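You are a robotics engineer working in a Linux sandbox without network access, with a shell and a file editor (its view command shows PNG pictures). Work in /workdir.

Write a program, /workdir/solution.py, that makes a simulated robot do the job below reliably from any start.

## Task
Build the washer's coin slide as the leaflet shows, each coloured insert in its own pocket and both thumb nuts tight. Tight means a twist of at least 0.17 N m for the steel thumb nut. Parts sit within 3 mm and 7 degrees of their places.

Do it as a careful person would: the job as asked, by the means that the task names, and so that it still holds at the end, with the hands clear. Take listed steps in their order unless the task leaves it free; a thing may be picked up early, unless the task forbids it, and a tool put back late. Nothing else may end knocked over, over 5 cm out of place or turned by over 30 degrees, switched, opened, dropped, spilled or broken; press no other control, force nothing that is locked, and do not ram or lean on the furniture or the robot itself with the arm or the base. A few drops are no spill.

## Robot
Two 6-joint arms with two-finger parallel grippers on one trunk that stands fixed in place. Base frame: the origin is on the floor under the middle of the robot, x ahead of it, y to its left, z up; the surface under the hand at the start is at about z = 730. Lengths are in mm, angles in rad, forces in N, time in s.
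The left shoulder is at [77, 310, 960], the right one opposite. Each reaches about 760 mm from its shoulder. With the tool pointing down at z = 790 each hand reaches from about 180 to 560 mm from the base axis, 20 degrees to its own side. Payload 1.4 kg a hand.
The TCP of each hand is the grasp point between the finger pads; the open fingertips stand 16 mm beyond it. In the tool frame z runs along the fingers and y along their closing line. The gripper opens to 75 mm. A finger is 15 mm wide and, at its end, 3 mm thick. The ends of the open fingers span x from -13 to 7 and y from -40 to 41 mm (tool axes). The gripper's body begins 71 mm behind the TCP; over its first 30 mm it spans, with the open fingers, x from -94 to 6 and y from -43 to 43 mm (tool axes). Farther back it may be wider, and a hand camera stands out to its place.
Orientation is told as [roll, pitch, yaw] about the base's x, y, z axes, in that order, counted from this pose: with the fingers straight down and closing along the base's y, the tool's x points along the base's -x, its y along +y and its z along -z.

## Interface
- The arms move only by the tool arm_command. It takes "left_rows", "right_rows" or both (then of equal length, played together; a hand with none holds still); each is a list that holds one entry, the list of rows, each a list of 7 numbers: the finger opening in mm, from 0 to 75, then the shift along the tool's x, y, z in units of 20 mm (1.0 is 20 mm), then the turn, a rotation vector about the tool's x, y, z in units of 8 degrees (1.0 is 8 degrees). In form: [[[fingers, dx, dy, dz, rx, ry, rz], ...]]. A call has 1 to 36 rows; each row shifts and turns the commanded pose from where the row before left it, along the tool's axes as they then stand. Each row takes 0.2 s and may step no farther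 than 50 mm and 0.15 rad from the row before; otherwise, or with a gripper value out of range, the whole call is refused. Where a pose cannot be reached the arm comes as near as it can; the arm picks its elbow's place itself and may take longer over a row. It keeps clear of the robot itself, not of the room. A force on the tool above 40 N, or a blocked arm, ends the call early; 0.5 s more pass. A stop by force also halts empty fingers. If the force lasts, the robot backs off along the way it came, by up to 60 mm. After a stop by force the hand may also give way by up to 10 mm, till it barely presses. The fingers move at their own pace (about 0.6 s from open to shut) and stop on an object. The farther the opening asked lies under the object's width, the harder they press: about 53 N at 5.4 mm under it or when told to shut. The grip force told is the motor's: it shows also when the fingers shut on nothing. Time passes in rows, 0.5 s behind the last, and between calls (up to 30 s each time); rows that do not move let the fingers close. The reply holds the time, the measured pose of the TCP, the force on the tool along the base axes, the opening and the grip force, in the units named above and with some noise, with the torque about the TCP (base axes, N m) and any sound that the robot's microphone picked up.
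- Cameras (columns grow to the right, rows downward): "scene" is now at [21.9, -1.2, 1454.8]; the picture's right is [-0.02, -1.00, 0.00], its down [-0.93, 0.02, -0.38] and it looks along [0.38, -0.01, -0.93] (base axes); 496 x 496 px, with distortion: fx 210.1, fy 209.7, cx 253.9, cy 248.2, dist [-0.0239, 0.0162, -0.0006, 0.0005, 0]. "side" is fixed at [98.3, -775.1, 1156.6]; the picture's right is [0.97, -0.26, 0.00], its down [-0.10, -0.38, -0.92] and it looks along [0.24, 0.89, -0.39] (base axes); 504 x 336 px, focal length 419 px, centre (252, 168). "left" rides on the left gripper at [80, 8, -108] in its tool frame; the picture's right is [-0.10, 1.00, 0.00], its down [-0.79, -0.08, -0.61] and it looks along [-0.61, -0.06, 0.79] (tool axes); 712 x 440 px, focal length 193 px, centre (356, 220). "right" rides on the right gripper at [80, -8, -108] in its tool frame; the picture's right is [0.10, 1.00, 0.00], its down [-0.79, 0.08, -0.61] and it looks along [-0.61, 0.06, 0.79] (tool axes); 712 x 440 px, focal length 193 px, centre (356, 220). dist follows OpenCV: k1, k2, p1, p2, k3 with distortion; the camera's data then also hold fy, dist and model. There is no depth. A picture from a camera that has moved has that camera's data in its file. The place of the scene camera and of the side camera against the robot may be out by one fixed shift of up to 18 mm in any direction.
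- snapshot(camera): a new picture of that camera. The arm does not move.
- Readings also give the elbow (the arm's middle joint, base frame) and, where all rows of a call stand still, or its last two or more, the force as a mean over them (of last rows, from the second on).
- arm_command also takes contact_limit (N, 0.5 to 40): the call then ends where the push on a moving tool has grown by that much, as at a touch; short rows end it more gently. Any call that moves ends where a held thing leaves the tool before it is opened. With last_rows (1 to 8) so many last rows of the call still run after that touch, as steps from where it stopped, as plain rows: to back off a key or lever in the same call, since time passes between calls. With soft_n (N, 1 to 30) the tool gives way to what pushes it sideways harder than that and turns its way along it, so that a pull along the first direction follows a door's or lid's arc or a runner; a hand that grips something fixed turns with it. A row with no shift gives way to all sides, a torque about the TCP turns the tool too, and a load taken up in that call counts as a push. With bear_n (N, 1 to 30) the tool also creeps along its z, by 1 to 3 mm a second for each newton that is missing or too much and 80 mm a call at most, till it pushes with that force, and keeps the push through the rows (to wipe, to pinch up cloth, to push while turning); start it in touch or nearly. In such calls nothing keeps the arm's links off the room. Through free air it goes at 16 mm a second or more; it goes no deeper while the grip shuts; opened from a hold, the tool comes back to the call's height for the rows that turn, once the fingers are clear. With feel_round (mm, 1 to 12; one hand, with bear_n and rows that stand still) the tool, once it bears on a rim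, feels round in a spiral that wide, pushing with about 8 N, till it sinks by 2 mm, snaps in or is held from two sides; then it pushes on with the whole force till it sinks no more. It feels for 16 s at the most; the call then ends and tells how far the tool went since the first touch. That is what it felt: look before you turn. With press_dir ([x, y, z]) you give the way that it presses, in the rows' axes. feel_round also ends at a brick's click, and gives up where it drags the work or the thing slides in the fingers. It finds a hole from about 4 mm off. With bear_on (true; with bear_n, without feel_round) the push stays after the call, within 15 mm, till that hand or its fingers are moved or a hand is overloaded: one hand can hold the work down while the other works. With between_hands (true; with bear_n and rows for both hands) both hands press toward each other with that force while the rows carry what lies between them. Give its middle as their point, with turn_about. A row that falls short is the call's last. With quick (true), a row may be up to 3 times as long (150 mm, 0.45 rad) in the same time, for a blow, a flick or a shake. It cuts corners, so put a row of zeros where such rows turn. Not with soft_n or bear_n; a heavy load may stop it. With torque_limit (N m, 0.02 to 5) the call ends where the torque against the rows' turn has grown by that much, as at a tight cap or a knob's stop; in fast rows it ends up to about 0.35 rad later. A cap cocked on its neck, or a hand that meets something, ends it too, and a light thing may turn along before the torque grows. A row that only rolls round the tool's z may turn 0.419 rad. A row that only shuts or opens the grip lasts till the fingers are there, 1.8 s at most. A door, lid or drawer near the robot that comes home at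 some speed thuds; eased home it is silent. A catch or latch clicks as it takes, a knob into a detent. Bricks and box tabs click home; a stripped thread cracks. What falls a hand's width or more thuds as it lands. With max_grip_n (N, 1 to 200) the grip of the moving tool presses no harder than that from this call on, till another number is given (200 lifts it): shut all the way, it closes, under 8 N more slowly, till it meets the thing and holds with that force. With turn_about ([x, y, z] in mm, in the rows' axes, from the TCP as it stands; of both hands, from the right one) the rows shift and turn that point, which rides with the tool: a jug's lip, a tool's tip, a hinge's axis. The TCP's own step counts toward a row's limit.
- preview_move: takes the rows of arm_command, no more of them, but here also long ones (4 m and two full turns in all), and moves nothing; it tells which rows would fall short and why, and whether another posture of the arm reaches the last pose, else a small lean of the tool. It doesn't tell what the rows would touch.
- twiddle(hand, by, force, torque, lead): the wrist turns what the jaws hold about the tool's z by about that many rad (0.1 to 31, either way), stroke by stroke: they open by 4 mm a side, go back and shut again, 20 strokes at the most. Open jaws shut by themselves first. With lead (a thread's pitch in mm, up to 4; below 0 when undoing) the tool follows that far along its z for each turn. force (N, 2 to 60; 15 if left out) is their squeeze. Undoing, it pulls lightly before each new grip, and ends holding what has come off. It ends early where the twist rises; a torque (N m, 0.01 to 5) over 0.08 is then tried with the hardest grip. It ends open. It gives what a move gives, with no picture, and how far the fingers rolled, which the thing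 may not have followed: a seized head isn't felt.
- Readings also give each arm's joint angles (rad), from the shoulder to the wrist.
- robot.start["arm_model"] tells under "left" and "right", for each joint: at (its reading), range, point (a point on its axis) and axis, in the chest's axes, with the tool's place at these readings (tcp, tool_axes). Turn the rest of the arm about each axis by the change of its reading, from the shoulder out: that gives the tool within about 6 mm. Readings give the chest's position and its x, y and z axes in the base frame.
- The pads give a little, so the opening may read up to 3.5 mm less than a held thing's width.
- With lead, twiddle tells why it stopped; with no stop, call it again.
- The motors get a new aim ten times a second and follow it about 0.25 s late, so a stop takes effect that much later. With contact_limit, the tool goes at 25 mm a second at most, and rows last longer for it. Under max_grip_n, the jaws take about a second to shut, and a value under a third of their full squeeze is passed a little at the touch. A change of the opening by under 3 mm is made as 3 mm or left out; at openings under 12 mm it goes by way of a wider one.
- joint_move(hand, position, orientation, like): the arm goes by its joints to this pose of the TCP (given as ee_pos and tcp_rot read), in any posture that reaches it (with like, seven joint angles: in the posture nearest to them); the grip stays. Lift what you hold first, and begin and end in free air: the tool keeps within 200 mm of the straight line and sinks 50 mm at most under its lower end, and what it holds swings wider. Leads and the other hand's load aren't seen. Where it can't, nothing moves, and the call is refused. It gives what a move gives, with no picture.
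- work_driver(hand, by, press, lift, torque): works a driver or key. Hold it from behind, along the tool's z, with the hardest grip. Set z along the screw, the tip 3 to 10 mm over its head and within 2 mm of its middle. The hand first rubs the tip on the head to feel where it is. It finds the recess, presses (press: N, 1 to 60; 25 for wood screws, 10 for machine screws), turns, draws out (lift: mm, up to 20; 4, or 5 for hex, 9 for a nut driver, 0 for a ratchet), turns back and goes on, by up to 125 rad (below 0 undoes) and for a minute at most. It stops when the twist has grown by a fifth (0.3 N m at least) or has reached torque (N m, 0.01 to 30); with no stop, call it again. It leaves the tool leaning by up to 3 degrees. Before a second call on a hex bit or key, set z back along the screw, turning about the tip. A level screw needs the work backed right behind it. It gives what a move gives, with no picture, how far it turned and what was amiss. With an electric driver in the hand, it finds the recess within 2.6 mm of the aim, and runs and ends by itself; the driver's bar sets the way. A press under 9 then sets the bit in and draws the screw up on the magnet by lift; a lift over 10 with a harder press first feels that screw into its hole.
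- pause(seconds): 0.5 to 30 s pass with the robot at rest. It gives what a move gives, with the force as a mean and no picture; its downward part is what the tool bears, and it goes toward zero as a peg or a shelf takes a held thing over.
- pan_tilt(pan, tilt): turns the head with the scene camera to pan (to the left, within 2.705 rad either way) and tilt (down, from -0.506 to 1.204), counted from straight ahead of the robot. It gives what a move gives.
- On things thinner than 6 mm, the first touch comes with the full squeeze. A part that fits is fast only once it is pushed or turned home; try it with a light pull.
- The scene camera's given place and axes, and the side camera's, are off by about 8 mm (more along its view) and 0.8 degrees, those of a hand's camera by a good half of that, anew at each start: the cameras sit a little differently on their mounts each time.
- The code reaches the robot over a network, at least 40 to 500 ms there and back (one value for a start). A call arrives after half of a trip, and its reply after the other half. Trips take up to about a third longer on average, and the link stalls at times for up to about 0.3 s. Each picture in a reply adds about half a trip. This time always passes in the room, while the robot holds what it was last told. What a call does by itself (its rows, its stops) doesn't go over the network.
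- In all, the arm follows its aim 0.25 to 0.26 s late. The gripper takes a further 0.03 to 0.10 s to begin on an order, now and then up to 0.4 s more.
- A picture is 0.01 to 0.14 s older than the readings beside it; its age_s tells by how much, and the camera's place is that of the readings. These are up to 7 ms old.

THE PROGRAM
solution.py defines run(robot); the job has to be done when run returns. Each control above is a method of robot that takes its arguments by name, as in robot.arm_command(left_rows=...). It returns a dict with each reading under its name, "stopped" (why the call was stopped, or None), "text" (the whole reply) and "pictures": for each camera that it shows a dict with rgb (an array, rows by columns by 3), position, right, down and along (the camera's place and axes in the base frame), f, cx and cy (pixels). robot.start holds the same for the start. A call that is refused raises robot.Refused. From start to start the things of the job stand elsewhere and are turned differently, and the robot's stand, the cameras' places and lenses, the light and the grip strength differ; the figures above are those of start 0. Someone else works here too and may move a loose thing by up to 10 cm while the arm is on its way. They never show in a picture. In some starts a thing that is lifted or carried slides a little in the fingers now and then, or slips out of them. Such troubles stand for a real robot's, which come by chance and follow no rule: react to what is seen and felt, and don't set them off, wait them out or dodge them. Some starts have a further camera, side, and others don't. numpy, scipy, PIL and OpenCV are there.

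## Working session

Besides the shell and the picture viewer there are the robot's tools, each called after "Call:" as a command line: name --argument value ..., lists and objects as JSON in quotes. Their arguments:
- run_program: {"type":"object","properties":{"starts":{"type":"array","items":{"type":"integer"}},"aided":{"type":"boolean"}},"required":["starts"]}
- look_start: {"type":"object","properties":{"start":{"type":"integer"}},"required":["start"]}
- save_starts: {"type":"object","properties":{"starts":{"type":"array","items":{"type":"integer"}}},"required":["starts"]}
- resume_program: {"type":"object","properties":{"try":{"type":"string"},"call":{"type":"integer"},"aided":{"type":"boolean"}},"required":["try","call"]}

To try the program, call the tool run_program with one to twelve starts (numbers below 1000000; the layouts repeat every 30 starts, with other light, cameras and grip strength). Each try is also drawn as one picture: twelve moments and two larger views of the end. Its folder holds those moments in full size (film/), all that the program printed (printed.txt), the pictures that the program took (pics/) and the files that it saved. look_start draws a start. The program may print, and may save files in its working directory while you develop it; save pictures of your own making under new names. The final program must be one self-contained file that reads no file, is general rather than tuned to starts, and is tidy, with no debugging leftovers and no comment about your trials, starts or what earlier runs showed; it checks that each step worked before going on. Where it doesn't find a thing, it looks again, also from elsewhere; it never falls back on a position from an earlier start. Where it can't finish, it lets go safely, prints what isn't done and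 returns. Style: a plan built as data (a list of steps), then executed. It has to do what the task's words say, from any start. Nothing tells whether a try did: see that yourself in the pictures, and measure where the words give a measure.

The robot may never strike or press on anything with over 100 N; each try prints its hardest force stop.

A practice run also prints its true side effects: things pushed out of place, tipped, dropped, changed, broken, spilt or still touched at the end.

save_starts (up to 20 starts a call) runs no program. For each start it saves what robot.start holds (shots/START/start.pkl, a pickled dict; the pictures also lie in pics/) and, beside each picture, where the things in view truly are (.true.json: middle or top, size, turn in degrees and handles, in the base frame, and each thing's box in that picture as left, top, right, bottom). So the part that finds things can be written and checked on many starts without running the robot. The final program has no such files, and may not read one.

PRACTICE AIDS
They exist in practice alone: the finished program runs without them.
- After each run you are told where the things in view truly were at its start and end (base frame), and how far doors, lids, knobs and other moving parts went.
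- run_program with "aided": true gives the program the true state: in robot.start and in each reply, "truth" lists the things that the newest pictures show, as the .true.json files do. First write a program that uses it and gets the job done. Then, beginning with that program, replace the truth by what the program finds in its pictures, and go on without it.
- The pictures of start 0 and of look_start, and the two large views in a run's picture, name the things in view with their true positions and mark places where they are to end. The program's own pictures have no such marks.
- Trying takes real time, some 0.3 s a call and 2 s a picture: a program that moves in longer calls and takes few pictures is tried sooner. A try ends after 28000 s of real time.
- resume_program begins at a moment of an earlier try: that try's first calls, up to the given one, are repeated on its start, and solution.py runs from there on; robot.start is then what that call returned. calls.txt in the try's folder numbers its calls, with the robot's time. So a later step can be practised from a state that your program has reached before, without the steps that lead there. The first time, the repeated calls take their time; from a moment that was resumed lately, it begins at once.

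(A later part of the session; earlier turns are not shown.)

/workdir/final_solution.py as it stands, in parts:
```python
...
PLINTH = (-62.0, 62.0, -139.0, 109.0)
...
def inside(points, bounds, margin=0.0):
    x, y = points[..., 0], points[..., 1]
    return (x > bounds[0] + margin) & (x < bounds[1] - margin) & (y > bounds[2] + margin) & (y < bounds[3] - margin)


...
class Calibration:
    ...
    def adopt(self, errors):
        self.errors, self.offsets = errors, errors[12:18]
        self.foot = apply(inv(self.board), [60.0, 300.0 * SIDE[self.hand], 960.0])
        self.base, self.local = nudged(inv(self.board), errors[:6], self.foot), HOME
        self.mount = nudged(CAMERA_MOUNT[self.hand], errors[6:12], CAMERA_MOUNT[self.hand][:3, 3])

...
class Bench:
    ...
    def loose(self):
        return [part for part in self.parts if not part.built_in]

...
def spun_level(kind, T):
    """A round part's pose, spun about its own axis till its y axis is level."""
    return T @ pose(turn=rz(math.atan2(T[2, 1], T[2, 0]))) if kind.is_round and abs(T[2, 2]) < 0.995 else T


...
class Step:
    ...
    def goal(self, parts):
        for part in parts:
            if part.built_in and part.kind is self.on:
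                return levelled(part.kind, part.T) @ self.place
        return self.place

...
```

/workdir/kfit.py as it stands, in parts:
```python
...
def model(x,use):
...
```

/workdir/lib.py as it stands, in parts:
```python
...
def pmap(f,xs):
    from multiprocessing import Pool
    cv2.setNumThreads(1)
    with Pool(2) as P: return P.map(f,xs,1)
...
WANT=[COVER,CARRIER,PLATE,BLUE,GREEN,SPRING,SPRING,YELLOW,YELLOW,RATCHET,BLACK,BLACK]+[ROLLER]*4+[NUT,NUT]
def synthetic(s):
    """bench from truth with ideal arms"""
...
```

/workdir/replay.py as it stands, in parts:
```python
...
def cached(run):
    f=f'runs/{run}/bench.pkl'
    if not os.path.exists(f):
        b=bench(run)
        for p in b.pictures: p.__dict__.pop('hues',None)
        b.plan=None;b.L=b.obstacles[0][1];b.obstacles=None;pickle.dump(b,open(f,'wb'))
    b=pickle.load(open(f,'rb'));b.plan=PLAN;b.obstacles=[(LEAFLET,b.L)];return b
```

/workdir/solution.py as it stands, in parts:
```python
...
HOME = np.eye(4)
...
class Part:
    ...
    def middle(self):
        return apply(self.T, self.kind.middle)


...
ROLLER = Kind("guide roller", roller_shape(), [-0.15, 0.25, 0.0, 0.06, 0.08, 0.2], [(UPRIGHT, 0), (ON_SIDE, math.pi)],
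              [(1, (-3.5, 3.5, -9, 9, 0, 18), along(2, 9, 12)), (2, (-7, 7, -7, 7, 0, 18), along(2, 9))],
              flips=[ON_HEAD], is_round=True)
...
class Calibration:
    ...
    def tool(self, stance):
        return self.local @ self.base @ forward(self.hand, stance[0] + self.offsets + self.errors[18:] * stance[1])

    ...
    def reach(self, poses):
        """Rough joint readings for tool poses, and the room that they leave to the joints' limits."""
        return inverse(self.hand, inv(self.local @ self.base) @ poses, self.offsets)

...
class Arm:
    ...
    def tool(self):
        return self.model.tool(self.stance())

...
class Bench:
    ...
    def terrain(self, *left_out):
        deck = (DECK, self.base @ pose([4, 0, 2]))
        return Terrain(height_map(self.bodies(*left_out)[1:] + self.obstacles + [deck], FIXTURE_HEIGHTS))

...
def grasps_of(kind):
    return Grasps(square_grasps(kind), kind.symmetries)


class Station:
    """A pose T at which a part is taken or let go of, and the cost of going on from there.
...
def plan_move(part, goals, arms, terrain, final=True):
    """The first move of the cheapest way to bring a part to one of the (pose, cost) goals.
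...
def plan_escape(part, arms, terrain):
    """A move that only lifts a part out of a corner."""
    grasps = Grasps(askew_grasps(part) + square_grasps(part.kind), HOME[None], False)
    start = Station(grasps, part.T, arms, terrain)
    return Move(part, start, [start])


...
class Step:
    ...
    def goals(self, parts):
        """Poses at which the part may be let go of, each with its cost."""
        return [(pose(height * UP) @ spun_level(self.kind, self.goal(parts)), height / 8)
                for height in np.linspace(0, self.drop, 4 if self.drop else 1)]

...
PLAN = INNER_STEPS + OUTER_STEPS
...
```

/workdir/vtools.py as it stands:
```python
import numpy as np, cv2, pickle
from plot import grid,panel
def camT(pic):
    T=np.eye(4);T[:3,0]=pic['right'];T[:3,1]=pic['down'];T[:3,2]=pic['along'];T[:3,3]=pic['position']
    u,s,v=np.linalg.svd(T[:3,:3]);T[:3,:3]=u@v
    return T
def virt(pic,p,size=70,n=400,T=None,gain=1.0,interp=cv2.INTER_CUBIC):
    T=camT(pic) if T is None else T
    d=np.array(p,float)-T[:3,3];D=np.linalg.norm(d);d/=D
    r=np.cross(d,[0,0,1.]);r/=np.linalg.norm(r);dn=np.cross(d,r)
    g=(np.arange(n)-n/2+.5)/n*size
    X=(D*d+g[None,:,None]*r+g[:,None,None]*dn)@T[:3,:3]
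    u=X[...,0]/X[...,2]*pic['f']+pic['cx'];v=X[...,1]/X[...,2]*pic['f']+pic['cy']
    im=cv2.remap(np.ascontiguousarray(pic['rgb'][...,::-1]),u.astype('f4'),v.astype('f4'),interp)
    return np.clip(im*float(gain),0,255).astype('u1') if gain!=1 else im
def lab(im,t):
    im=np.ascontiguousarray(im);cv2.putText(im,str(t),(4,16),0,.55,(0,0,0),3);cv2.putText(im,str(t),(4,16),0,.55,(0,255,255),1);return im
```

View /workdir/runs/037_start103/film.png

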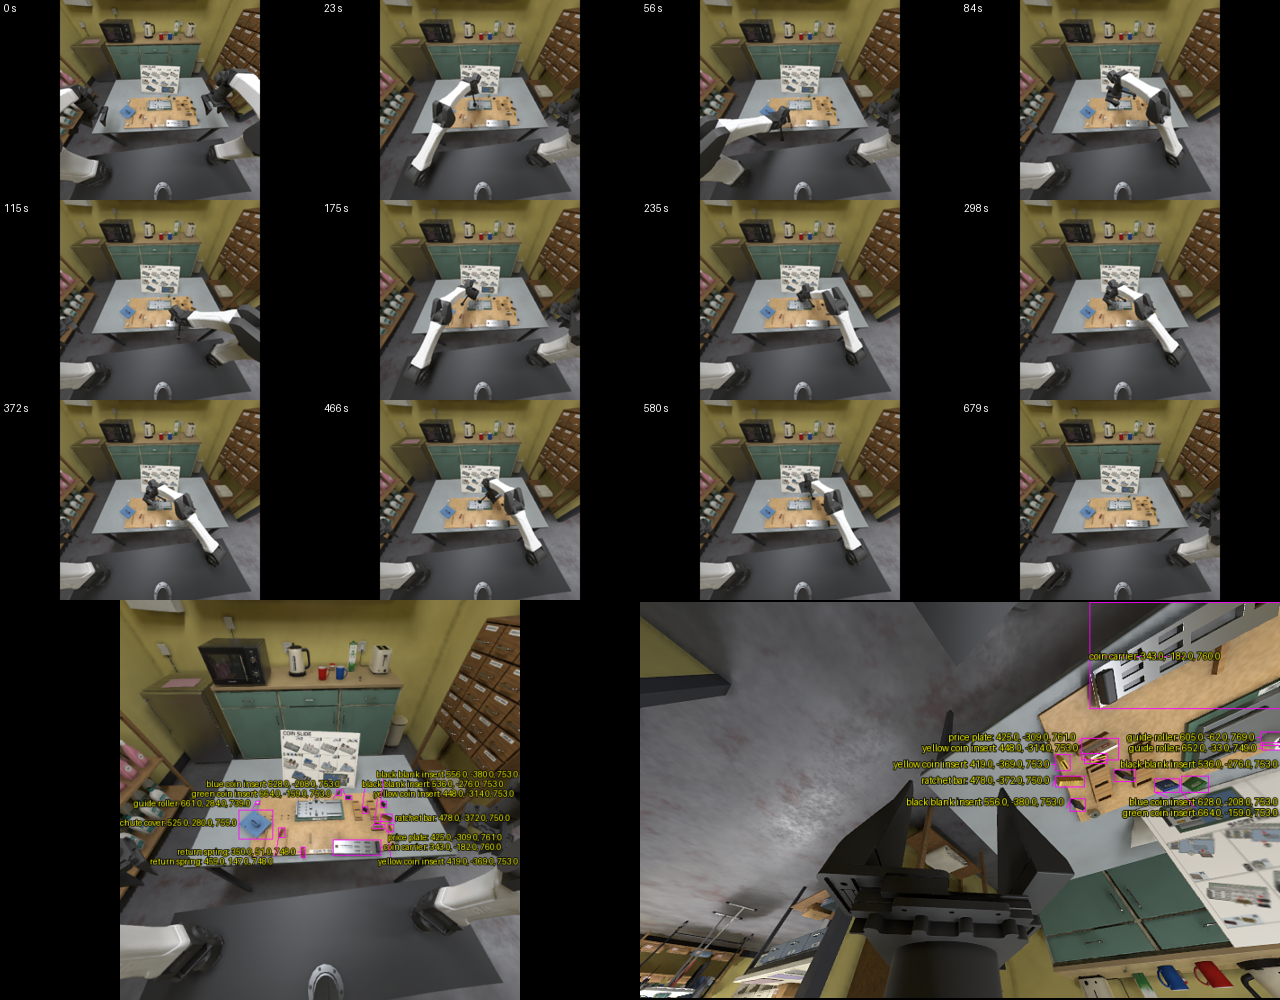

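```bash
cd /workdir && cat src/i_plan.py && cat lib.py && sed -n 104,176p solution.py && tail -5 replay.py
```

```text
# ---------------------------------------------------------------- planning how to hold a part

PAD = np.array([[x, 0, z] for x, z in product(np.arange(-20, 6, 1.5), np.arange(15.3, -5, -1.5))
                if x > np.interp(-z, -FINGER[:, 0], FINGER[:, 1])])
TIP = 16.0
NARROW_GAP, WIDE_GAP = 3.2, 6.5
REGRASP_COST = 3.0
NUT_OPENING, NUT_SEAT, NUT_PITCH = 37.0, PILLAR_TOP + 6, 1.0


def spun_level(kind, T):
    """A round part's pose, spun about its own axis till its y axis is level."""
    return T @ pose(turn=rz(math.atan2(T[2, 1], T[2, 0]))) if kind.is_round and abs(T[2, 2]) < 0.995 else T


def posture_costs(arm, tools, opening, terrain):
    """How awkward each of the tool poses is for an arm and its camera; infinite where it can't get there."""
    (q, room), (q_above, room_above) = arm.model.reach(tools), arm.model.reach(pose(35 * UP) @ tools)
    room = np.min([room, room_above + 0.03, 1.4 - q[:, 0], 2.97 - q[:, 2]], 0)
    costs, good = np.full(len(tools), np.inf), room > 0.06
    camera = gripper_points(0, arm.hand)[len(gripper_points(0)):]
    good[good] = terrain.depth(tools[good], camera) < 0
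    good[good] = ~meets_body(arm.hand, forward(arm.hand, q[good]), opening, BODY_MARGIN + 1)
    costs[good] = (np.maximum(0.4 - room[good], 0) / 0.22) ** 2 + (terrain.depth(tools[good], camera, 1) > -4)
    eyes, targets = tools[good, :3] @ arm.model.mount[:, 3], tools[good, :3] @ [0, 0, TIP + 10, 1]
    costs[good] += 5 * behind_deck(eyes, targets, terrain)
    for poses, margin in product(forward(arm.hand, np.array([q[good], q_above[good]])), (5, 10)):
        costs[good] += meets_body(arm.hand, poses, opening + 4, BODY_MARGIN + margin)
    for failed in arm.failures:
        offsets = inv(failed) @ tools
        costs += 2.0 * (np.linalg.norm(offsets[:, :3, 3], axis=1) < 30) * (np.trace(offsets, axis1=1, axis2=2) > 3.75)
    return costs


def square_grasps(kind):
    """Tool pose in the part's frame, width and cost of each way to hold a part with the pads flat on it."""
    shallow = [-4, -2.7, -1.4] if kind is PLATE else [-1.5] if kind in INSERTS else []
    found, depths = {}, shallow + [0, 2, 4, 6.5]
    for rank, (axis, block, aims) in enumerate(kind.grips):
        low, high = np.reshape(block, (3, 2)).T
        width, y = high[axis] - low[axis], np.eye(3)[axis]
        body = gripper_points(width + 1)[:, :3]
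        for sign, angle, depth, k in product((1, -1), np.arange(48) * 7.5 * DEG, depths, range(len(aims))):
            turn = np.column_stack([sign * np.cross(y, np.roll(y, 1)), sign * y, np.roll(y, 1)]) @ ry(angle)
            G = pose(aims[k] + (depth - TIP) * turn[:, 2], turn)
            touch = apply(G, PAD)[np.all((apply(G, PAD) > low) & (apply(G, PAD) < high), 1)]
            key = min(np.round(kind.symmetries @ G + 1e-4, 1).reshape(-1, 16).tolist())
            if len(touch) > 11 and not kind.shape.holds(apply(G, body), 1).any():
                lever = np.cross(touch.mean(0) - [kind.balance, 0, 0], y)[2]
                cost = 22 / len(touch) + 0.5 * rank + (0.1 * kind.weight * abs(lever) if kind.weight else 0.15 * k)
                found.setdefault(tuple(key), (G, width, cost + 0.5 * (depth < 3 and kind.is_round)))
    return list(found.values())


def facing(kind, direction):
    """Normal, width and points to aim at, of the pair of faces that lies most nearly across a direction."""
    normals = np.diag(np.sign(direction))
    if kind.is_round:
        normals[1] = unit(direction * [1, 1, 0])
    axis, block, aims = max(kind.grips, key=lambda grip: normals[grip[0]] @ direction)
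    return normals[axis], block[2 * axis + 1] - block[2 * axis], aims


def askew_grasps(part):
    """Like square grasps, but the pads meet the part at a slant: good enough to get it out of a corner."""
    found = []
    for turn in Rotation.random(40000, random_state=0).as_matrix():
        if turn[2, 2] < -0.5 and abs(turn[2, 1]) < 0.55:
            turn = part.T[:3, :3].T @ turn
            normal, _, aims = facing(part.kind, turn[:, 1])
            if normal @ turn[:, 1] > 0.86:
                G = pose(aims[0] + (3 - TIP) * turn[:, 2], turn)
                near = apply(inv(G), part.kind.points)
                width = 2 * math.ceil(np.abs(near[(np.abs(near[:, 0] + 6) < 16) & (near[:, 2] < TIP + 2), 1]).max())
                found.append((G, width, 30 * (1 - normal @ turn[:, 1])))
    return found


class Grasps:
    """A table of ways to hold a part, each with its variants under the part's symmetries."""

    def __init__(self, grasps, symmetries, square=True):
        poses, self.widths, self.costs = (np.array(x) for x in zip(*grasps))
        self.variants, self.square = symmetries[:, None] @ poses, square


@lru_cache(maxsize=None)
def grasps_of(kind):
    return Grasps(square_grasps(kind), kind.symmetries)


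class Station:
    """A pose T at which a part is taken or let go of, and the cost of going on from there.

    For each arm and grasp it has the cost, the variant to use and the gap to open beside the part."""

    def __init__(self, grasps, T, arms, terrain, onward=0.0, final=False):
        self.grasps, self.T, self.arms, self.onward, self.final = grasps, T, arms, onward, final
        variants, widths = grasps.variants.reshape(-1, 4, 4), np.tile(grasps.widths, len(grasps.variants))
        slant, down = variants[:, :3, 1] @ T[2, :3], variants[:, :3, 2] @ -T[2, :3]
        costs, gaps = np.full((len(arms), len(variants)), np.inf, np.float32), np.full(len(variants), NARROW_GAP)
        for width in np.unique(grasps.widths):
            k = np.flatnonzero((widths == width) & (down > 0.2) & (np.abs(slant) < 0.55))
            k = k[terrain.depth(T @ variants[k], gripper_points(width)[::9]) < 0]
            postures = np.array([posture_costs(arm, T @ variants[k], width + 2 * NARROW_GAP, terrain) for arm in arms])
            k, postures = k[postures.min(0) < 14], postures[:, postures.min(0) < 14]
            tools = T @ variants[k]
            tight = np.maximum(*(terrain.depth(tools, gripper_points(width + 2 * gap)) for gap in (0.5, NARROW_GAP)))
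            cramped = [terrain.depth(tools, gripper_points(width + 2 * gap), 1) > 0 for gap in (NARROW_GAP, WIDE_GAP)]
            gaps[k] = np.where(cramped[1], NARROW_GAP, WIDE_GAP)
            postures += 1.2 * (1 - down[k]) + 6 * slant[k] ** 2 + 0.35 * (np.sum(cramped, 0) + np.maximum(tight + 2, 0))
            costs[:, k] = np.where(tight < 0, postures, np.inf)
        costs, gaps = costs.reshape(len(arms), len(grasps.variants), -1), gaps.reshape(len(grasps.variants), -1)
        self.costs, self.variants = costs.min(1), costs.argmin(1)
        self.gaps = np.take_along_axis(gaps, self.variants, 0)

    def tool(self, a, g):
        return self.T @ self.grasps.variants[self.variants[a, g], g]


class Move:
    """One pick and place: which arm, how it holds the part, and where it lets go of it."""

    def __init__(self, part, start, ends):
        totals = start.costs + start.grasps.costs + np.array([end.costs + end.onward for end in ends])
        e, a, g = np.unravel_index(totals.argmin(), totals.shape)
        self.part, self.arm, self.cost, self.final = part, start.arms[a], totals.min(), ends[e].final
        self.grasp = inv(part.T) @ start.tool(a, g)
        self.width, self.square = start.grasps.widths[g], start.grasps.square
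        self.target, self.gaps = ends[e].tool(a, g) @ inv(self.grasp), (start.gaps[a, g], ends[e].gaps[a, g])


def free_places(part, terrain, count):
    """Poses in which a part can be set down on the bare board, well clear of other things."""
    ground = raised(np.array(list(product(np.arange(-205, 90, 17), np.arange(-330, 290, 17)))), 0)
    kind, places = part.kind, []
    for rest, headings in kind.rests[:3] + [(levelled(kind, part.T)[:3, :3], math.pi)] * (kind in INSERTS + [PLATE]):
        for heading in np.arange(16 if headings else 1) * math.pi / 8:
            T = pose(turn=rz(heading) @ rest) @ pose(-kind.middle)
            T[2, 3] -= apply(T, kind.points)[:, 2].min()
            under = cells(apply(T, kind.points[::3]) + ground[:, None])
            free = (terrain.levels[2][under].max(1) < 0.1) & (terrain.supports[under].min(1) > -0.1)
            places += [spun_level(kind, pose(point) @ T) for point in ground[free]]
    return [places[k] for k in RANDOM.permutation(len(places))[:count]]


def plan_move(part, goals, arms, terrain, final=True):
    """The first move of the cheapest way to bring a part to one of the (pose, cost) goals.

    Where no one grasp serves at both ends, the way leads over places on the board."""
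    kind, grasps = part.kind, grasps_of(part.kind)
    start = Station(grasps, spun_level(kind, part.T), arms, terrain)
    ends = [Station(grasps, T, arms, terrain, cost, final) for T, cost in goals]
    move = Move(part, start, ends)
    if move.cost <= start.costs.min() + min(end.costs.min() + end.onward for end in ends) + REGRASP_COST:
        return move
    places = free_places(part, terrain, 300) + [part.T @ turn for turn in kind.lookalikes if kind.weight]
    stops = [Station(grasps, T, arms, terrain, np.inf) for T in places]
    for _ in range(3):
        onward = np.min([end.costs + end.onward for end in ends + stops], 0)
        for stop in stops:
            stop.onward = (stop.costs + grasps.costs + onward).min() + REGRASP_COST
    return Move(part, start, ends + stops)


def plan_escape(part, arms, terrain):
    """A move that only lifts a part out of a corner."""
    grasps = Grasps(askew_grasps(part) + square_grasps(part.kind), HOME[None], False)
    start = Station(grasps, part.T, arms, terrain)
    return Move(part, start, [start])


def plan_rest(arm, terrain):
    """The move that sets down what an arm holds."""
    part = arm.held
    grasps = Grasps([(inv(arm.carried()), round(arm.width), 0)], part.kind.symmetries, False)
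    start = Station(grasps, part.T, [arm], terrain)
    start.costs[:] = start.variants[:] = 0
    places = [(part.origin, 0 if part.kind.weight else 5)] + [(T, 0) for T in free_places(part, terrain, 150)]
    return Move(part, start, [Station(grasps, pose(lift * UP) @ T, [arm], terrain, cost + lift / 2)
                              for T, cost in places for lift in (0, 6)])


def plan_strokes(nut, arms, terrain):
    """The arm to turn a nut with, the tool's pose against the nut as each stroke begins, and the stroke's angle.

    The first of the arms is preferred."""
    step, options = 5 * DEG, []
    for (rank, arm), tilt in product(enumerate(arms), np.arange(-0.3, 1.0, 0.15)):
        grasps = np.array([pose(11 * UP, tool_turn(-k * step, tilt)) @ pose([2, 0, -11]) for k in range(72)])
        tools = pose([*nut.T[:2, 3], NUT_SEAT]) @ grasps
        worst = posture_costs(arm, tools, NUT_OPENING, terrain)
        worst += 0.5 * (terrain.depth(tools, gripper_points(NUT_OPENING), 1) > 0)
        worst[terrain.depth(tools, gripper_points(NUT_OPENING)) > 0] = np.inf
        for count in range(1, 41):
            worst = np.maximum(worst, np.roll(worst, -1))
            cost = 40 / count + worst.min() + 0.3 * rank + 0.3 * abs(tilt - 0.2)
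            options.append((cost, arm, grasps[worst.argmin()], count * step))
    cost, *best = min(options, key=lambda option: option[0])
    if not np.isfinite(cost):
        raise Unfinished("neither hand has room to turn the thumb nut")
    return best
import glob,pickle,json,time,sys,os
for f in sorted(glob.glob('/workdir/src/[a-w]_*.py')): exec(compile(open(f).read(),f,'exec'))
from vtools import lab,grid,panel
np.set_printoptions(precision=2,suppress=True,linewidth=200)
def truth0(s): return json.load(open(glob.glob(f'/workdir/shots/{s}/pics/*scene*.true.json')[0]))['things']
def true_fixture(th):
    p=[t for t in th if t['name']=='price plate'][0];R=rz((p['yaw']+90)*DEG)
    return pose(np.r_[p['centre'][:2],740]-R@[*HOLDER,0],R)
def zoomed(pic,bodies,p,size,n=400,gain=1.,cols=((255,0,255),(0,255,0),(255,255,0),(0,0,255))):
    T=pic.pose;d=np.array(p,float)-T[:3,3];D=np.linalg.norm(d);d/=D;r=unit(np.cross(d,[0,0,1.]));dn=np.cross(d,r)
    g=(np.arange(n)-n/2+.5)/n*size;X=T[:3,3]+D*d+g[None,:,None]*r+g[:,None,None]*dn
    im=np.ascontiguousarray(np.clip(pick(pic.rgb,pic.project(X),cv2.INTER_CUBIC)[...,::-1]*gain,0,255).astype('u1'))
    for k,(s,F) in enumerate(bodies):
        Y=apply(F,Outline(pic,s,F,[b for j,b in enumerate(bodies) if j!=k]).rows[:,:3])-T[:3,3]
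        for a,b in np.c_[Y@r,Y@dn]/np.maximum(Y@d,1)[:,None]*D/size*n+n/2-.5:
            if 0<a<n and 0<b<n: cv2.circle(im,(int(a*8),int(b*8)),8,cols[k%len(cols)],-1,cv2.LINE_AA,3)
    return im
def whole(pic,bodies,s=1.):
    im=np.ascontiguousarray(pic.rgb[...,::-1]).copy();im[pic.free==0]=im[pic.free==0]//2+60;im=cv2.resize(im,None,fx=s,fy=s,interpolation=cv2.INTER_CUBIC)
    for sh,F in bodies:
        for a,b in (pic.project(apply(F,Outline(pic,sh,F).rows[:,:3]))+.5)*s-.5: cv2.circle(im,(int(a*8),int(b*8)),4,(255,0,255),-1,cv2.LINE_AA,3)
    return im
def load_pics(d):
    out={}
    for h,v in d['pics'].items():
        out[h]=[]
        for x in v: p=Picture.__new__(Picture);p.__dict__.update(x);p.thin_edges=None;out[h].append(p)
    return out
def load_bench(run):
    d=pickle.load(open(f'/workdir/runs/{run}/log.pkl','rb'));b=Bench.__new__(Bench);b.parts=[];b.obstacles=UNEXPLORED;b.active=None;b.pictures=[];b.arms=[]
    for x in d['pics']: p=Picture.__new__(Picture);p.__dict__.update(x);b.pictures.append(p)
    for x in d['models']:
        m=Calibration.__new__(Calibration);m.__dict__.update(x);a=Arm.__new__(Arm);a.model=m;a.hand=m.hand;a.load=NO_LOAD;a.held=None;a.failures=[];a.usual_fit=.6;m.local=HOME;a.q=np.array([.3,0,1.7,1.2,1.5,0]);b.arms.append(a)
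    return b
def prep(b):
    for k,p in enumerate(b.pictures):
        p.wood=np.zeros(3);p.__dict__.pop('tints',None);p.number=getattr(p,'number',k)
    pts=spots(BOARD,12,0);pts=pts[~inside(pts,PLINTH,-10)]
    for a in b.arms:
        P=[p for p in b.pictures if p.hand==a.hand]
        if isinstance(a.model.sightings,list):
            old=a.model.sightings;a.model.sightings={p.number:x for p in P for x in old if x[0] is p.stance}
        w=np.median(np.vstack([p.tints(p.project(pts)[p.shows(p.project(pts))]) for p in P]),0)
        for p in P: p.wood=w
        a.wood=w
    return b
KINDS={'coin carrier':CARRIER,'guide roller':ROLLER,'return spring':SPRING,'ratchet bar':RATCHET,'yellow coin insert':YELLOW,'black blank insert':BLACK,'blue coin insert':BLUE,'green coin insert':GREEN,'chute cover':COVER,'price plate':PLATE}
def true_parts(s):
    th=truth0(s);B=true_fixture(th)
    return [(KINDS[t['name']],apply(inv(B),t['centre']),t['yaw']*DEG-math.atan2(B[1,0],B[0,0]),t['tilt']) for t in th]
def grid(ims,n,f):
    h=max(i.shape[0] for i in ims);w=max(i.shape[1] for i in ims);g=np.zeros((h*((len(ims)+n-1)//n),w*min(n,len(ims)),3),'u1')
    for k,i in enumerate(ims): g[k//n*h:k//n*h+i.shape[0],k%n*w:k%n*w+i.shape[1]]=i
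    cv2.imwrite(f,g)
def ready(run):
    """bench with second-pass poses, leaflet; cached"""
    b=prep(load_bench(run));f=f'/workdir/runs/{run}/ready.pkl'
    if os.path.exists(f):
        d=pickle.load(open(f,'rb'))
        for p,T in zip(b.pictures,d['poses']): p.pose=T
        for a,m in zip(b.arms,d['models']): a.model.__dict__.update(m)
    else:
        for a in b.arms:
            for p in b.pictures:
                if p.hand==a.hand: b.localise(a,p)
        d=dict(poses=[p.pose for p in b.pictures],L=locate_leaflet(b.pictures),models=[a.model.__dict__ for a in b.arms]);pickle.dump(d,open(f,'wb'))
    for p in b.pictures: p.__dict__.pop('hues',None)
    b.obstacles=[(LEAFLET,d['L'])];b.printed=[raised(rectangle(*l[:4]),l[4]) for l in LABELS]+[apply(d['L'],LEAFLET.solids[0][1]),apply(inv(b.arms[0].model.board),DECK.solids[0][1]),raised(rectangle(-600,TABLE[0],-900,900),TABLE_Z)];b.L=d['L'];b.base=pose(sum(a.model.errors[:3] for a in b.arms)*[1/3,1/2,0])@inv(b.arms[0].model.board);b.plan=PLAN;b.phantoms=[]
    return b
RUNS=sorted([os.path.basename(r) for r in glob.glob('/workdir/runs/014_*')+glob.glob('/workdir/runs/017_*')+glob.glob('/workdir/runs/018_*')+glob.glob('/workdir/runs/019_*')],key=lambda r:int(r.split('start')[1]))
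def pmap(f,xs):
    from multiprocessing import Pool
    cv2.setNumThreads(1)
    with Pool(2) as P: return P.map(f,xs,1)
BYNAME={k.name:k for k in list(KINDS.values())+[NUT]}
def with_found(run):
    b=ready(run);b.parts=[Part(BYNAME[n],T,None,f) for n,T,f,_ in pickle.load(open(f'/workdir/runs/{run}/found.pkl','rb'))['parts']];return b
def runof(s): return [r for r in RUNS if r.endswith('start%d'%s)][-1]
RUNS=[r for r in RUNS if r[:3] in('014','017')]
def load_log(run):
    d=pickle.load(open(f'/workdir/runs/{run}/log.pkl','rb'));P={}
    for n,x in d['pics'].items():
        p=Picture.__new__(Picture);p.__dict__.update(x);p.rgb=cv2.imdecode(x['rgb'],-1);p.free=cv2.imdecode(x['free'],-1);P[n]=p
    d['P']=P;return d
WANT=[COVER,CARRIER,PLATE,BLUE,GREEN,SPRING,SPRING,YELLOW,YELLOW,RATCHET,BLACK,BLACK]+[ROLLER]*4+[NUT,NUT]
def synthetic(s):
    """bench from truth with ideal arms"""
    B=true_fixture(truth0(s));b=Bench.__new__(Bench);b.parts=[];b.active=None;b.pictures=[];b.arms=[];b.base=inv(B);b.plan=PLAN;b.phantoms=[]
    b.obstacles=[(LEAFLET,pose([170,0,0]))]
    for h in SIDE:
        a=Arm.__new__(Arm);a.model=Calibration(h,B);a.hand=h;a.load=NO_LOAD;a.held=None;a.failures=[];a.q=np.array([.3,0,1.7,1.2,1.5,0]);b.arms.append(a)
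    for k,c,yaw,tl in true_parts(s):
        R=UPRIGHT if tl<45 else ON_HEAD if tl>135 else ON_SIDE if k.is_round else ON_FACE
        if k is SPRING: R=ON_SIDE
        T=pose(c,rz(yaw)@R)@pose(-k.middle);T[2,3]-=clearances(k,T,BARE.supports).min()
        b.parts.append(Part(k,T,None,.5))
    return b
def from_log(run):
    d=load_log(run);b=Builder.__new__(Builder);b.active=None;b.pictures=[d['P'][n] for n in d['survey']];b.arms=[];b.plan=PLAN;b.phantoms=[];b.printed=d['printed'];b.d=d
    for x in d['models']:
        m=Calibration.__new__(Calibration);m.__dict__.update(x);a=Arm.__new__(Arm);a.model=m;a.hand=m.hand;a.load=NO_LOAD;a.held=None;a.failures=[];a.usual_fit=.6;m.local=HOME;a.q=np.array([.3,0,1.7,1.2,1.5,0]);b.arms.append(a)
    b.base=pose(sum(a.model.errors[:3] for a in b.arms)*[1/3,1/2,0])@inv(b.arms[0].model.board)
    b.obstacles=[(LEAFLET,T) for T in d['obstacles']];b.parts=[]
    for n,T,f,done in d['parts']:
        p=Part(BYNAME[n],T,None,f);b.parts.append(p)
        if done: p.built_in=min((s for s in PLAN if s.kind is p.kind),key=lambda s:np.linalg.norm(apply(s.goal(b.parts),p.kind.middle)-p.middle()))
    return b
# ---------------------------------------------------------------- kinematics

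SIDE = {"left": 1.0, "right": -1.0}
JOINT_LOW = np.array([-2.583, -1.536, 0.035, -1.536, 0.035, -2.059])
JOINT_HIGH = np.array([3.019, 2.059, 3.054, 1.536, 3.107, 2.059])
UPPER_ARM, FOREARM, FOREARM_BEND = 264.0, math.hypot(245, 60), math.atan2(60, 245)
WRIST, WRIST_TO_TCP = 74.0, np.array([44.0, 0.0, 166.2])


def chain(hand, q):
    """Tool pose, and a point and the axis of each joint, at the joint angles q."""
    s = SIDE[hand]
    R = rz(-s * q[0])
    foot = np.array([60.0, 300.0 * s, 960.0])
    pitch_axis = R[:, 1]
    shoulder = foot + 20 * R[:, 0]
    elbow = shoulder + R @ ry(q[1]) @ [0, 0, UPPER_ARM]
    cuff = elbow + R @ ry(q[1] + q[2] - FOREARM_BEND) @ [0, 0, FOREARM]
    R = R @ ry(q[1] + q[2] + q[3])
    wrist = cuff + WRIST * R[:, 2]
    swing_axis = -s * R[:, 0]
    R = R @ rx(-s * q[4]) @ ry(q[5])
    roll_axis = R[:, 1]
    R = R @ rx(s * math.pi / 2)
    points = np.array([foot, shoulder, elbow, cuff, wrist, wrist])
    axes = np.array([[0, 0, -s], pitch_axis, pitch_axis, pitch_axis, swing_axis, roll_axis])
    return pose(wrist + R @ WRIST_TO_TCP, R), points, axes


def forward(hand, q):
    """Tool poses at joint angles (..., 6)."""
    s, (heading, lift, elbow, cuff, swing, roll) = SIDE[hand], np.reshape(q, (-1, 6)).T
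    slopes = np.array([lift, lift + elbow - FOREARM_BEND, lift + elbow + cuff])
    out, up = ([UPPER_ARM, FOREARM, WRIST] @ f(slopes) for f in (np.sin, np.cos))
    T = np.tile(HOME, (len(out), 1, 1))
    if len(T):
        T[:, :3, :3] = (Rotation.from_euler("ZYX", np.c_[-s * heading, slopes[2], -s * swing])
                        * Rotation.from_rotvec(np.outer(roll, [0, 1, 0]))).as_matrix() @ rx(s * math.pi / 2)
    wrist = np.c_[60 + (20 + out) * np.cos(heading), s * (300 - (20 + out) * np.sin(heading)), 960 + up]
    T[:, :3, 3] = wrist + T[:, :3, :3] @ WRIST_TO_TCP
    return T.reshape(np.shape(q)[:-1] + (4, 4))


def jacobian(hand, q):
    T, points, axes = chain(hand, q)
    return np.vstack([np.cross(axes, T[:3, 3] - points).T, axes.T])


def inverse(hand, T, offsets=np.zeros(6)):
    """Joint readings for tool poses (..., 4, 4), and how far (rad) they stay inside the limits."""
    s = SIDE[hand]
    R = T[..., :3, :3]
    w = T[..., :3, 3] - R @ WRIST_TO_TCP - [60.0, 300.0 * s, 960.0]
    heading = np.arctan2(w[..., 1], w[..., 0])
    c, n = np.cos(heading)[..., None], np.sin(heading)[..., None]
    out, side, up = c * R[..., 0, :] + n * R[..., 1, :], c * R[..., 1, :] - n * R[..., 0, :], R[..., 2, :]
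    pitch = np.arctan2(out[..., 2], up[..., 2]) % (2 * math.pi)
    swing = np.arccos(np.clip(-s * side[..., 2], -1, 1))
    across = np.cos(pitch)[..., None] * out - np.sin(pitch)[..., None] * up
    roll = np.arctan2(s * across[..., 1], across[..., 0])
    a = np.hypot(w[..., 0], w[..., 1]) - 20 - WRIST * np.sin(pitch)
    b = w[..., 2] - WRIST * np.cos(pitch)
    cos_bend = (a * a + b * b - UPPER_ARM ** 2 - FOREARM ** 2) / (2 * UPPER_ARM * FOREARM)
    bend = np.arccos(np.clip(cos_bend, -1, 1))
    lift = np.arctan2(a, b) - np.arctan2(FOREARM * np.sin(bend), UPPER_ARM + FOREARM * np.cos(bend))
    elbow = bend + FOREARM_BEND
    q = np.stack([-s * heading, lift, elbow, pitch - lift - elbow, swing, roll], -1) - offsets
    room = np.minimum(q - JOINT_LOW, JOINT_HIGH - q).min(-1)
    stretch = 0.7 * (bend - np.maximum(cos_bend - 1, 0) - 0.2 - max(offsets[2], 0))
    return q, np.minimum(room, stretch)


# ---------------------------------------------------------------- shapes and their edges
    if not os.path.exists(f):
        b=bench(run)
        for p in b.pictures: p.__dict__.pop('hues',None)
        b.plan=None;b.L=b.obstacles[0][1];b.obstacles=None;pickle.dump(b,open(f,'wb'))
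    b=pickle.load(open(f,'rb'));b.plan=PLAN;b.obstacles=[(LEAFLET,b.L)];return b
```

```bash
cd /workdir && nproc && ls shots | wc -l && grep -E "MOVE guide|found guide|missing" runs/028_start43/notes.txt | cut -c1-150; cat > b1.py <<'E'
from replay import *
t=time.time()
b=cached('037_start103');print('bench',time.time()-t,'leaflet',b.L[:3,3],[a.model.offsets for a in b.arms],b.arms[0].model.board[:3,3])
b.__class__=Builder
s=synthetic(13);b.parts=s.parts
for a in b.arms: a.model.local=HOME
R=[p for p in b.parts if p.kind is ROLLER];print([p.middle() for p in R])
far=min(R,key=lambda p:abs(p.middle()[1]));near=sorted(R,key=lambda p:p.middle()[0])[:2]
def show(tag,terr):
    st=Station(grasps_of(ROLLER),far.T,b.arms,terr)
    print(tag,st.costs.min(1),np.isfinite(st.costs).sum(1),'escape',plan_escape(far,b.arms,terr).cost,'move',plan_move(far,PLAN[2].goals(b.parts),b.arms,terr).cost)
    for a in range(2):
        T=st.tool(a,st.costs[a].argmin());print('   ',T[:3,2],T[:3,1],T[:3,3],b.arms[a].model.reach(T))
show('empty',b.terrain(far))
for p,step in zip(near,PLAN): p.T=step.place.copy();p.built_in=step;show('placed',b.terrain(far))
o=b.obstacles;b.obstacles=[];show('no leaflet',b.terrain(far))
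E
python b1.py; sed -n '/^class Bench/,/^# ---.*planning/p' solution.py | head -75
```

```text
2
30
54 missing [] leaflet [176 -14 0]
54 found guide roller 0.54 [84 2 9] [0.00 -0.00 1.00] T[1 -1 -0.0] tilt0
54 found guide roller 0.55 [-200 273 9] [0.00 0.00 1.00] T[3 -0 0.1] tilt0
54 found guide roller 0.53 [-143 122 9] [0.00 0.00 1.00] T[1 -1 0.1] tilt0
54 found guide roller 0.28 [71 319 -1] [-1.00 0.06 -0.00] T[1 -2 0.2] tilt90
54 MOVE guide roller left [-200 273 9] True True 1.32 18.00 [-0.61 0.00 -0.79] [-0.61 0.00 -0.79]
211 MOVE guide roller left [84 2 9] False False 9.29 20 [-0.77 -0.05 -0.64] [-0.77 -0.05 -0.64]
225 MOVE guide roller right [84 2 9] True True 6.39 18.00 [-0.80 -0.00 -0.61] [-0.79 0.00 -0.61]
251 MOVE guide roller right [-143 122 9] True True 1.18 18.00 [-0.61 -0.00 -0.79] [-0.61 0.00 -0.79]
336 MOVE guide roller left [-206 214 9] True True 0.80 18.00 [-0.38 -0.00 -0.93] [-0.38 0.00 -0.92]
375 MOVE guide roller left [71 320 -1] False True 8.08 18.00 [-0.13 0.26 -0.96] [-0.13 -0.00 -0.99]
416 MOVE guide roller right [-154 -21 9] True True 1.61 18.00 [0.49 0.00 -0.87] [-0.87 0.00 -0.50]
bench 9.341416597366333 leaflet [176.92 -13.15   0.  ] [array([-0.01,  0.01, -0.  ,  0.05,  0.04,  0.02]), array([ 0.01,  0.02, -0.  , -0.01, -0.04, -0.03])] [570.13 -31.03 740.  ]
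[array([85.39,  0.86,  9.  ]), array([ 72.26, 317.72,  -1.31]), array([-197.26,  272.81,    9.  ]), array([-141.56,  121.32,    9.  ])]
empty [2.69  inf] [4 0] escape inf move 4.4837551801292985
    [ 0.46 -0.65 -0.61] [0.82 0.57 0.  ] [78.11 11.26 21.74] (array([ 0.41,  1.34,  0.79,  0.16,  1.05, -0.42]), np.float64(0.24091341338319536))
    [0. 0. 1.] [-0.09  1.    0.  ] [85.39  0.86 -7.  ] (array([ 0.47,  2.25,  0.24, -2.47,  1.63, -0.42]), np.float64(-1.7275859646385052))
placed [inf inf] [0 0] escape inf move inf
    [0. 0. 1.] [-0.09  1.    0.  ] [85.39  0.86 -7.  ] (array([ 0.55,  2.23,  0.24, -2.51,  1.54, -0.59]), np.float64(-1.847889064442899))
    [0. 0. 1.] [-0.09  1.    0.  ] [85.39  0.86 -7.  ] (array([ 0.47,  2.25,  0.24, -2.47,  1.63, -0.42]), np.float64(-1.7275859646385052))
placed [inf inf] [0 0] escape inf move inf
    [0. 0. 1.] [-0.09  1.    0.  ] [85.39  0.86 -7.  ] (array([ 0.55,  2.23,  0.24, -2.51,  1.54, -0.59]), np.float64(-1.847889064442899))
    [0. 0. 1.] [-0.09  1.    0.  ] [85.39  0.86 -7.  ] (array([ 0.47,  2.25,  0.24, -2.47,  1.63, -0.42]), np.float64(-1.7275859646385052))
no leaflet [inf inf] [0 0] escape inf move inf
    [0. 0. 1.] [-0.09  1.    0.  ] [85.39  0.86 -7.  ] (array([ 0.55,  2.23,  0.24, -2.51,  1.54, -0.59]), np.float64(-1.847889064442899))
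    [0. 0. 1.] [-0.09  1.    0.  ] [85.39  0.86 -7.  ] (array([ 0.47,  2.25,  0.24, -2.47,  1.63, -0.42]), np.float64(-1.7275859646385052))
class Bench:
    """The arms, the parts and the pictures of them, all in the work frame."""

    def __init__(self, robot, plan):
        self.robot, self.plan = robot, plan
        self.arms = [Arm(robot, hand) for hand in SIDE]
        self.parts, self.phantoms, self.pictures, self.obstacles = [], [], [], UNEXPLORED
        self.active, self.base, self.printed = None, HOME, []

    def clock(self):
        return max(arm.reply["t"] for arm in self.arms)

    def report(self, news):
        print("%4.0f s: %s" % (self.clock(), news))

    def bodies(self, *left_out):
        return [(FIXTURE, HOME)] + [part.body() for part in self.parts if part.resting and part not in left_out]

    def loose(self):
        return [part for part in self.parts if not part.built_in]

    def terrain(self, *left_out):
        deck = (DECK, self.base @ pose([4, 0, 2]))
        return Terrain(height_map(self.bodies(*left_out)[1:] + self.obstacles + [deck], FIXTURE_HEIGHTS))

    def park(self, arm):
        """Takes an arm out to its own side."""
        place = pose([230, 480 * SIDE[arm.hand], 960], tool_turn(0.8 * SIDE[arm.hand]))
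        arm.travel(arm.model.base @ place, self.terrain(), 40)
        self.active = None

    def arm_for(self, point):
        return self.arms[int(apply(inv(self.base), point)[1] < 0)]

    def use(self, arm):
        """Only one arm is over the board at a time."""
        if self.active not in (None, arm):
            self.park(self.active)
        self.active = arm

    def find_board(self, data):
        board = locate_board(Picture(data))
        self.base = inv(board)
        for arm in self.arms:
            arm.model = Calibration(arm.hand, board)

    def localise(self, arm, picture, caution=2.0):
        """Fits a picture's camera to the fixture, and lets the arm's calibration learn from it."""
        expected, doubt = arm.model.expect(picture.stance)
        robot = [(gripper_shape(picture.opening), inv(arm.model.mount)),
                 (DECK, inv(expected) @ arm.model.base @ pose([8, 0, 0]))]
        picture.mask(robot + ([(arm.held.kind.shape, arm.held.in_view)] if arm.held else []), 4)
        best = 0.3, expected, None
        for handicap, wide in ((0, caution * doubt), (0.08, caution * doubt + SURPRISE)):
            picture.pose = expected
            rough_camera_pose(picture, wide)
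            H, b, fit = align_camera(picture, [(FIXTURE, HOME)], self.bodies()[1:], expected, wide)
            best = max(best, (fit - handicap, picture.pose, (H, b)), key=lambda x: x[0])
            if fit > 0.85 * arm.usual_fit:
                break
        (picture.fit, picture.pose, equations), picture.thin_edges = best, None
        picture.mask(robot, 2)
        if equations:
            arm.model.learn(picture, *equations)

    def tour(self, arm, views):
        self.use(arm)
        terrain, pictures, arm.opening = self.terrain(), [], FULL_OPENING
        for view in views:
            arm.travel(view, terrain, 30)
            pictures.append(arm.snapshot())
        return pictures

    def calibrate(self, arm):
        """Shows the fixture to an arm's camera from several postures."""
```

```bash
cd /workdir && cat > b2.py <<'E'
from lib import *
def ease(b,p,terr):
    st=Station(grasps_of(p.kind),spun_level(p.kind,p.T),b.arms,terr);return float((st.costs+st.grasps.costs).min())
def job(x):
    s,seed=x;rng=np.random.default_rng(s*10+seed);b=synthetic(s);out=[]
    for a in b.arms:
        e=np.zeros(24);e[12:18]=rng.normal(0,[.01,.015,.015,.04,.04,.03]);a.model.adopt(e)
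    def near(p): return inside(p.middle()[None],PLINTH,-110)[0] and not p.kind.weight
    hist={p:[] for p in b.parts if near(p)};where={p:p.middle() for p in hist}
    for k,step in enumerate(PLAN[:15]):
        if k in(0,1,2,4,5,6,8,9,10,11,12,13):
            for p in hist:
                if not p.built_in: hist[p].append(round(ease(b,p,b.terrain(p)),1))
        p=max((p for p in b.loose() if p.kind is step.kind),key=lambda p:np.linalg.norm(p.middle()));p.T=step.goal(b.parts);p.built_in=step
    for p,h in hist.items():
        if max(h)>min(h)+1.5 or max(h)>8: out.append('%d/%d %s %s %s'%(s,seed,p.kind.name,where[p].round(),h))
    print(*out,sep='\n',end='\n'*bool(out),flush=True)
for k in set(WANT): grasps_of(k)
t=time.time();pmap(job,[(s,seed) for seed in range(2) for s in range(30)]);print(time.time()-t)
E
OMP_NUM_THREADS=1 OPENBLAS_NUM_THREADS=1 timeout 560 python b2.py
```

```text
4/0 guide roller [109. -16.   9.] [9.1, 9.1, 9.1]
3/0 black insert [104.  18.  13.] [inf, inf, inf, inf, inf, inf, inf, inf, inf, inf, inf, inf]
5/0 black insert [  11. -172.   14.] [0.8, 0.8, 0.8, 0.8, 3.6, 3.6, 3.6, 3.6, 3.6, 3.6, 3.6, 3.6]
13/0 guide roller [85.  1.  9.] [4.9, 5.8, inf]
22/0 black insert [ 105. -131.   14.] [inf, inf, inf, inf, inf, inf, inf]
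4/1 guide roller [109. -16.   9.] [9.1, 9.1, 9.1]
3/1 black insert [104.  18.  13.] [inf, inf, inf, inf, inf, inf, inf, inf, inf, inf, inf, inf]
5/1 black insert [  11. -172.   14.] [0.8, 0.8, 0.8, 0.8, 3.6, 3.6, 3.6, 3.6, 3.6, 3.6, 3.6, 3.6]
13/1 guide roller [85.  1.  9.] [4.9, 5.8, inf]
22/1 black insert [ 105. -131.   14.] [inf, inf, inf, inf, inf, inf, inf]
85.399973154068
```

```bash
cd /workdir && ls -d runs/*_start22 runs/*_start3 runs/*_start33 runs/*_start63 runs/*_start4 runs/*_start34; grep -H "leaflet" runs/02[2-9]*/notes.txt runs/03*/notes.txt | sed 's/runs\///; s/\/notes.txt.*leaflet//' | paste -sd' '; for r in runs/*_start22 runs/*_start33; do echo $r; [ -f $r/notes.txt ] && grep -E "MOVE black|MISHAP|TIME black" $r/notes.txt | cut -c1-130; done; grep -n "LEAFLET" solution.py | head; sed -n '/^def locate_leaflet/,/^def best_pictures/p' solution.py; sed -n 377,425p solution.py
```

```text
runs/005_start3
runs/009_start3
runs/009_start4
runs/014_start3
runs/017_start4
runs/024_start22
runs/025_start34
runs/028_start33
runs/029_start33
runs/029_start4
runs/030_start4
runs/032_start63
024_start18 [178 -9 0] 024_start22 [155 -90 0] 024_start24 [173 -9 0] 024_start28 [166 -90 0] 025_start16 [171 66 0] 025_start30 [165 -33 0] 025_start34 [157 -97 0] 025_start41 [179 -17 0] 025_start54 [173 -12 0] 025_start58 [166 -90 0] 026_start16 [171 66 0] 026_start18 [179 -9 0] 026_start28 [167 -89 0] 026_start9 [163 -3 0] 027_start37 [173 -81 0] 027_start39 [163 0 0] 027_start42 [143 -97 0] 027_start56 [176 74 0] 028_start33 [153 -7 0] 028_start36 [141 24 0] 028_start40 [168 29 0] 028_start43 [176 -14 0] 028_start60 [165 -33 0] 028_start67 [174 -81 0] 029_start11 [180 -15 0] 029_start33 [153 -7 0] 029_start4 [158 -97 0] 029_start8 [171 53 0] 030_start11 [180 -15 0] 030_start15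 [182 -22 0] 030_start17 [162 30 0] 030_start19 [142 -90 0] 030_start4 [157 -98 0] 030_start8 [171 53 0] 033_start87 [166 38 0] 033_start89 [147 -51 0] 034_start87 [166 38 0] 035_start80 [155 -49 0] 035_start87 [166 38 0] 036_start80 [155 -49 0] 036_start89 [147 -50 0]
runs/024_start22
361 MOVE black insert left [-105 -81 13] True True 1.08 26.00 [-0.61 -0.00 -0.79] [-0.61 -0.00 -0.79]
414 TIME black insert 1149 57
577 MOVE black insert right [105 -130 14] False False 8.25 22 [-0.77 -0.06 -0.64] [-0.77 -0.06 -0.64]
619 MOVE black insert right [-159 -52 13] True True 1.05 26.00 [-0.50 0.00 -0.87] [-0.50 -0.00 -0.87]
668 TIME black insert 1823 83
runs/028_start33
318 MOVE black insert left [104 18 14] False False 2.31 12 [-0.80 0.20 -0.56] [-0.80 0.20 -0.56]
343 MOVE black insert left [67 213 14] True True 1.48 26.00 [-0.61 0.00 -0.80] [-0.61 0.00 -0.79]
388 TIME black insert 925 66 760
596 MOVE black insert right [-8 -335 14] True True 0.59 26.00 [-0.26 0.00 -0.97] [-0.26 0.00 -0.97]
641 MISHAP the black insert slid too far in the fingers
662 MOVE black insert right [-145 -163 4] False True 6.05 26.00 [-0.00 0.00 -1.00] [-0.00 0.00 -1.00]
680 MOVE black insert right [-205 -160 4] True True 2.33 26.00 [0.51 0.00 -0.86] [-0.87 0.00 -0.50]
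714 TIME black insert 1703 102 1362
900 MISHAP there is no way to take the price plate
979 MISHAP the fingers missed the price plate
1058 MISHAP there is no way to take the price plate
1080 MISHAP there is no way to take the price plate
1102 MISHAP there is no way to take the price plate
1124 MISHAP there is no way to take the price plate
1146 MISHAP there is no way to take the price plate
runs/029_start33
493:LEAFLET_OUTLINE = np.array([[0, -210, 0], [0, 210, 0], [148.5, 210, 257], [148.5, -210, 257]])
494:LEAFLET = Shape(50.0).solid(raised(rectangle(-9, 170, -213, 213), TABLE_Z),
1354:    corners, following = LEAFLET_OUTLINE, np.roll(LEAFLET_OUTLINE, -1, 0)
1652:UNEXPLORED += [(LEAFLET, pose([135, y, TABLE_Z])) for y in (-80, 80)]
1831:        self.obstacles = [(LEAFLET, leaflet)]
1832:        self.printed += [apply(leaflet, LEAFLET.solids[0][1]), raised(rectangle(-600, TABLE[0], -900, 900), TABLE_Z)]
def locate_leaflet(pictures):
    """Pose of the leaflet, whose paper is brighter than what lies around it, on all four sides."""
    corners, following = LEAFLET_OUTLINE, np.roll(LEAFLET_OUTLINE, -1, 0)
    border = np.linspace(corners, following, 14)[1:-1]
    inward = unit(np.roll(following, -1, 0) - following)

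    def contrast(places, gap):
        pairs = np.array([border + gap * inward, border - gap * inward])
        points = twisted(pairs.reshape(-1, 3), places @ LEVEL, np.zeros(3)).reshape((-1,) + pairs.shape)
        total, count, off_board = 0, 30, ~inside(points[:, 1], BOARD, -8)
        for picture in pictures:
            pixels = picture.project(points)
            light, seen = np.log(pick(picture.rgb, pixels).min(-1) + 10.0), picture.shows(pixels).all(1)
            total += (np.clip(light[:, 0] - light[:, 1], -0.3, 0.3) * seen * off_board).sum(1)
            count += seen.sum(1)
        return np.log(np.maximum(total / count, -0.05) + 0.1).sum(1)

    def refined(place):
        for gap in (8, 3):
            step, score = climb(lambda v: contrast(place + v, gap), np.array([1.2, 1.2, 0.006]) * gap, 6, 80)
            place = place + step
        return score, place

    grids = (np.array(list(product(range(116, 290, 12), range(-200, 201, 14), [0.06 * k]))) for k in range(-7, 8))
    best = np.array([grid[contrast(grid, 12).argmax()] for grid in grids])
    place = max(map(refined, best[np.argsort(-contrast(best, 12))[:5]]), key=lambda x: x[0])[1]
    return pose([*place[:2], 0], rz(place[2]))


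def best_pictures(pictures, point, terrain, count):
# ---------------------------------------------------------------- the gripper

# Along a finger: z, x of its back edge, x of its front face, thickness.
FINGER = np.array([[16, -5.0, 5.9, 2.7], [12, -9.2, 5.8, 3.5], [4, -16.3, 6.0, 4.9], [-6, -23.7, 5.5, 7.0],
                   [-18, -36.0, 6.2, 10.2], [-32, -57.0, 6.2, 16.2], [-44, -77.0, 6.0, 21.7],
                   [-54, -92.0, 7.0, 24.2], [-71, -94.0, 7.0, 25.0]])
FULL_OPENING = 75.0
CAMERA_MOUNT = {"left": pose([80.92, 8.28, -107.58], rot([-0.4969, -0.5476, 1.6012])),
                "right": pose([79.86, -7.46, -107.56], rot([-0.5341, -0.4838, 1.4144]))}


def finger_section(row, side, opening):
    z, back, front, thickness = row
    return raised(rectangle(back, front, side * opening / 2, side * (opening / 2 + thickness)), z)


@lru_cache(maxsize=None)
def gripper_shape(opening):
    """What the gripper hides from its camera, with the outline of its fingers as edges."""
    shape = Shape(2.0).box(-94, 10, -48, 48, -101, -60, edges=()).box(-84, -4, -38, 38, -220, -101, edges=())
    for side in (-1, 1):
        sections = [finger_section(row, side, opening) for row in FINGER]
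        for low, high in zip(sections, sections[1:]):
            shape.solid(low, high, ())
        outline = [s[2] for s in sections[6::-1]] + [sections[0][1]]
        outline += [s[0] for s in sections[:5]] if opening > 40 else []
        for a, b in zip(outline, outline[1:]):
            shape.line(a, b, unit([1, 0, -1]), unit([1, 0, -1]))
    return shape


@lru_cache(maxsize=None)
def gripper_points(opening, hand=None):
    """Points over the gripper and a hand's camera: x, y, z and the level of the terrain that each has to clear."""
    points = []
    for z in (16, 12, 8, 3, -3, -10, -19, -30, -42, -54, -68):
        back, front, thickness = (np.interp(-z, -FINGER[:, 0], FINGER[:, k]) for k in (1, 2, 3))
        level = 0 if z > -15 else 1
        across = np.linspace(back - 1, front + 0.5, 2 + int((front - back) / (7 + 8 * level)))
        for x, y, side in product(across, (0.8, thickness), (-1, 1)):
            points.append([x, side * (opening / 2 + y), z, level])
    points += [[x, y, z, 2] for x, y, z in product((-94, -69, -44, -19, 6), (-43, -15, 15, 43), (-71, -101))]
    points += [[x, y, z, 2] for (x, y), z in product(circle(-44, 0, 36, 8), (-130, -165, -200))]
    if hand:
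        box = apply(CAMERA_MOUNT[hand], list(product((-11, 0, 11), (-11, 0, 11), (-5, -16, -27))))
        points += [[*point, 1] for point in np.vstack([box, np.linspace([-10, 0, -115], box[-2], 8)])]
    return np.array(points)
```

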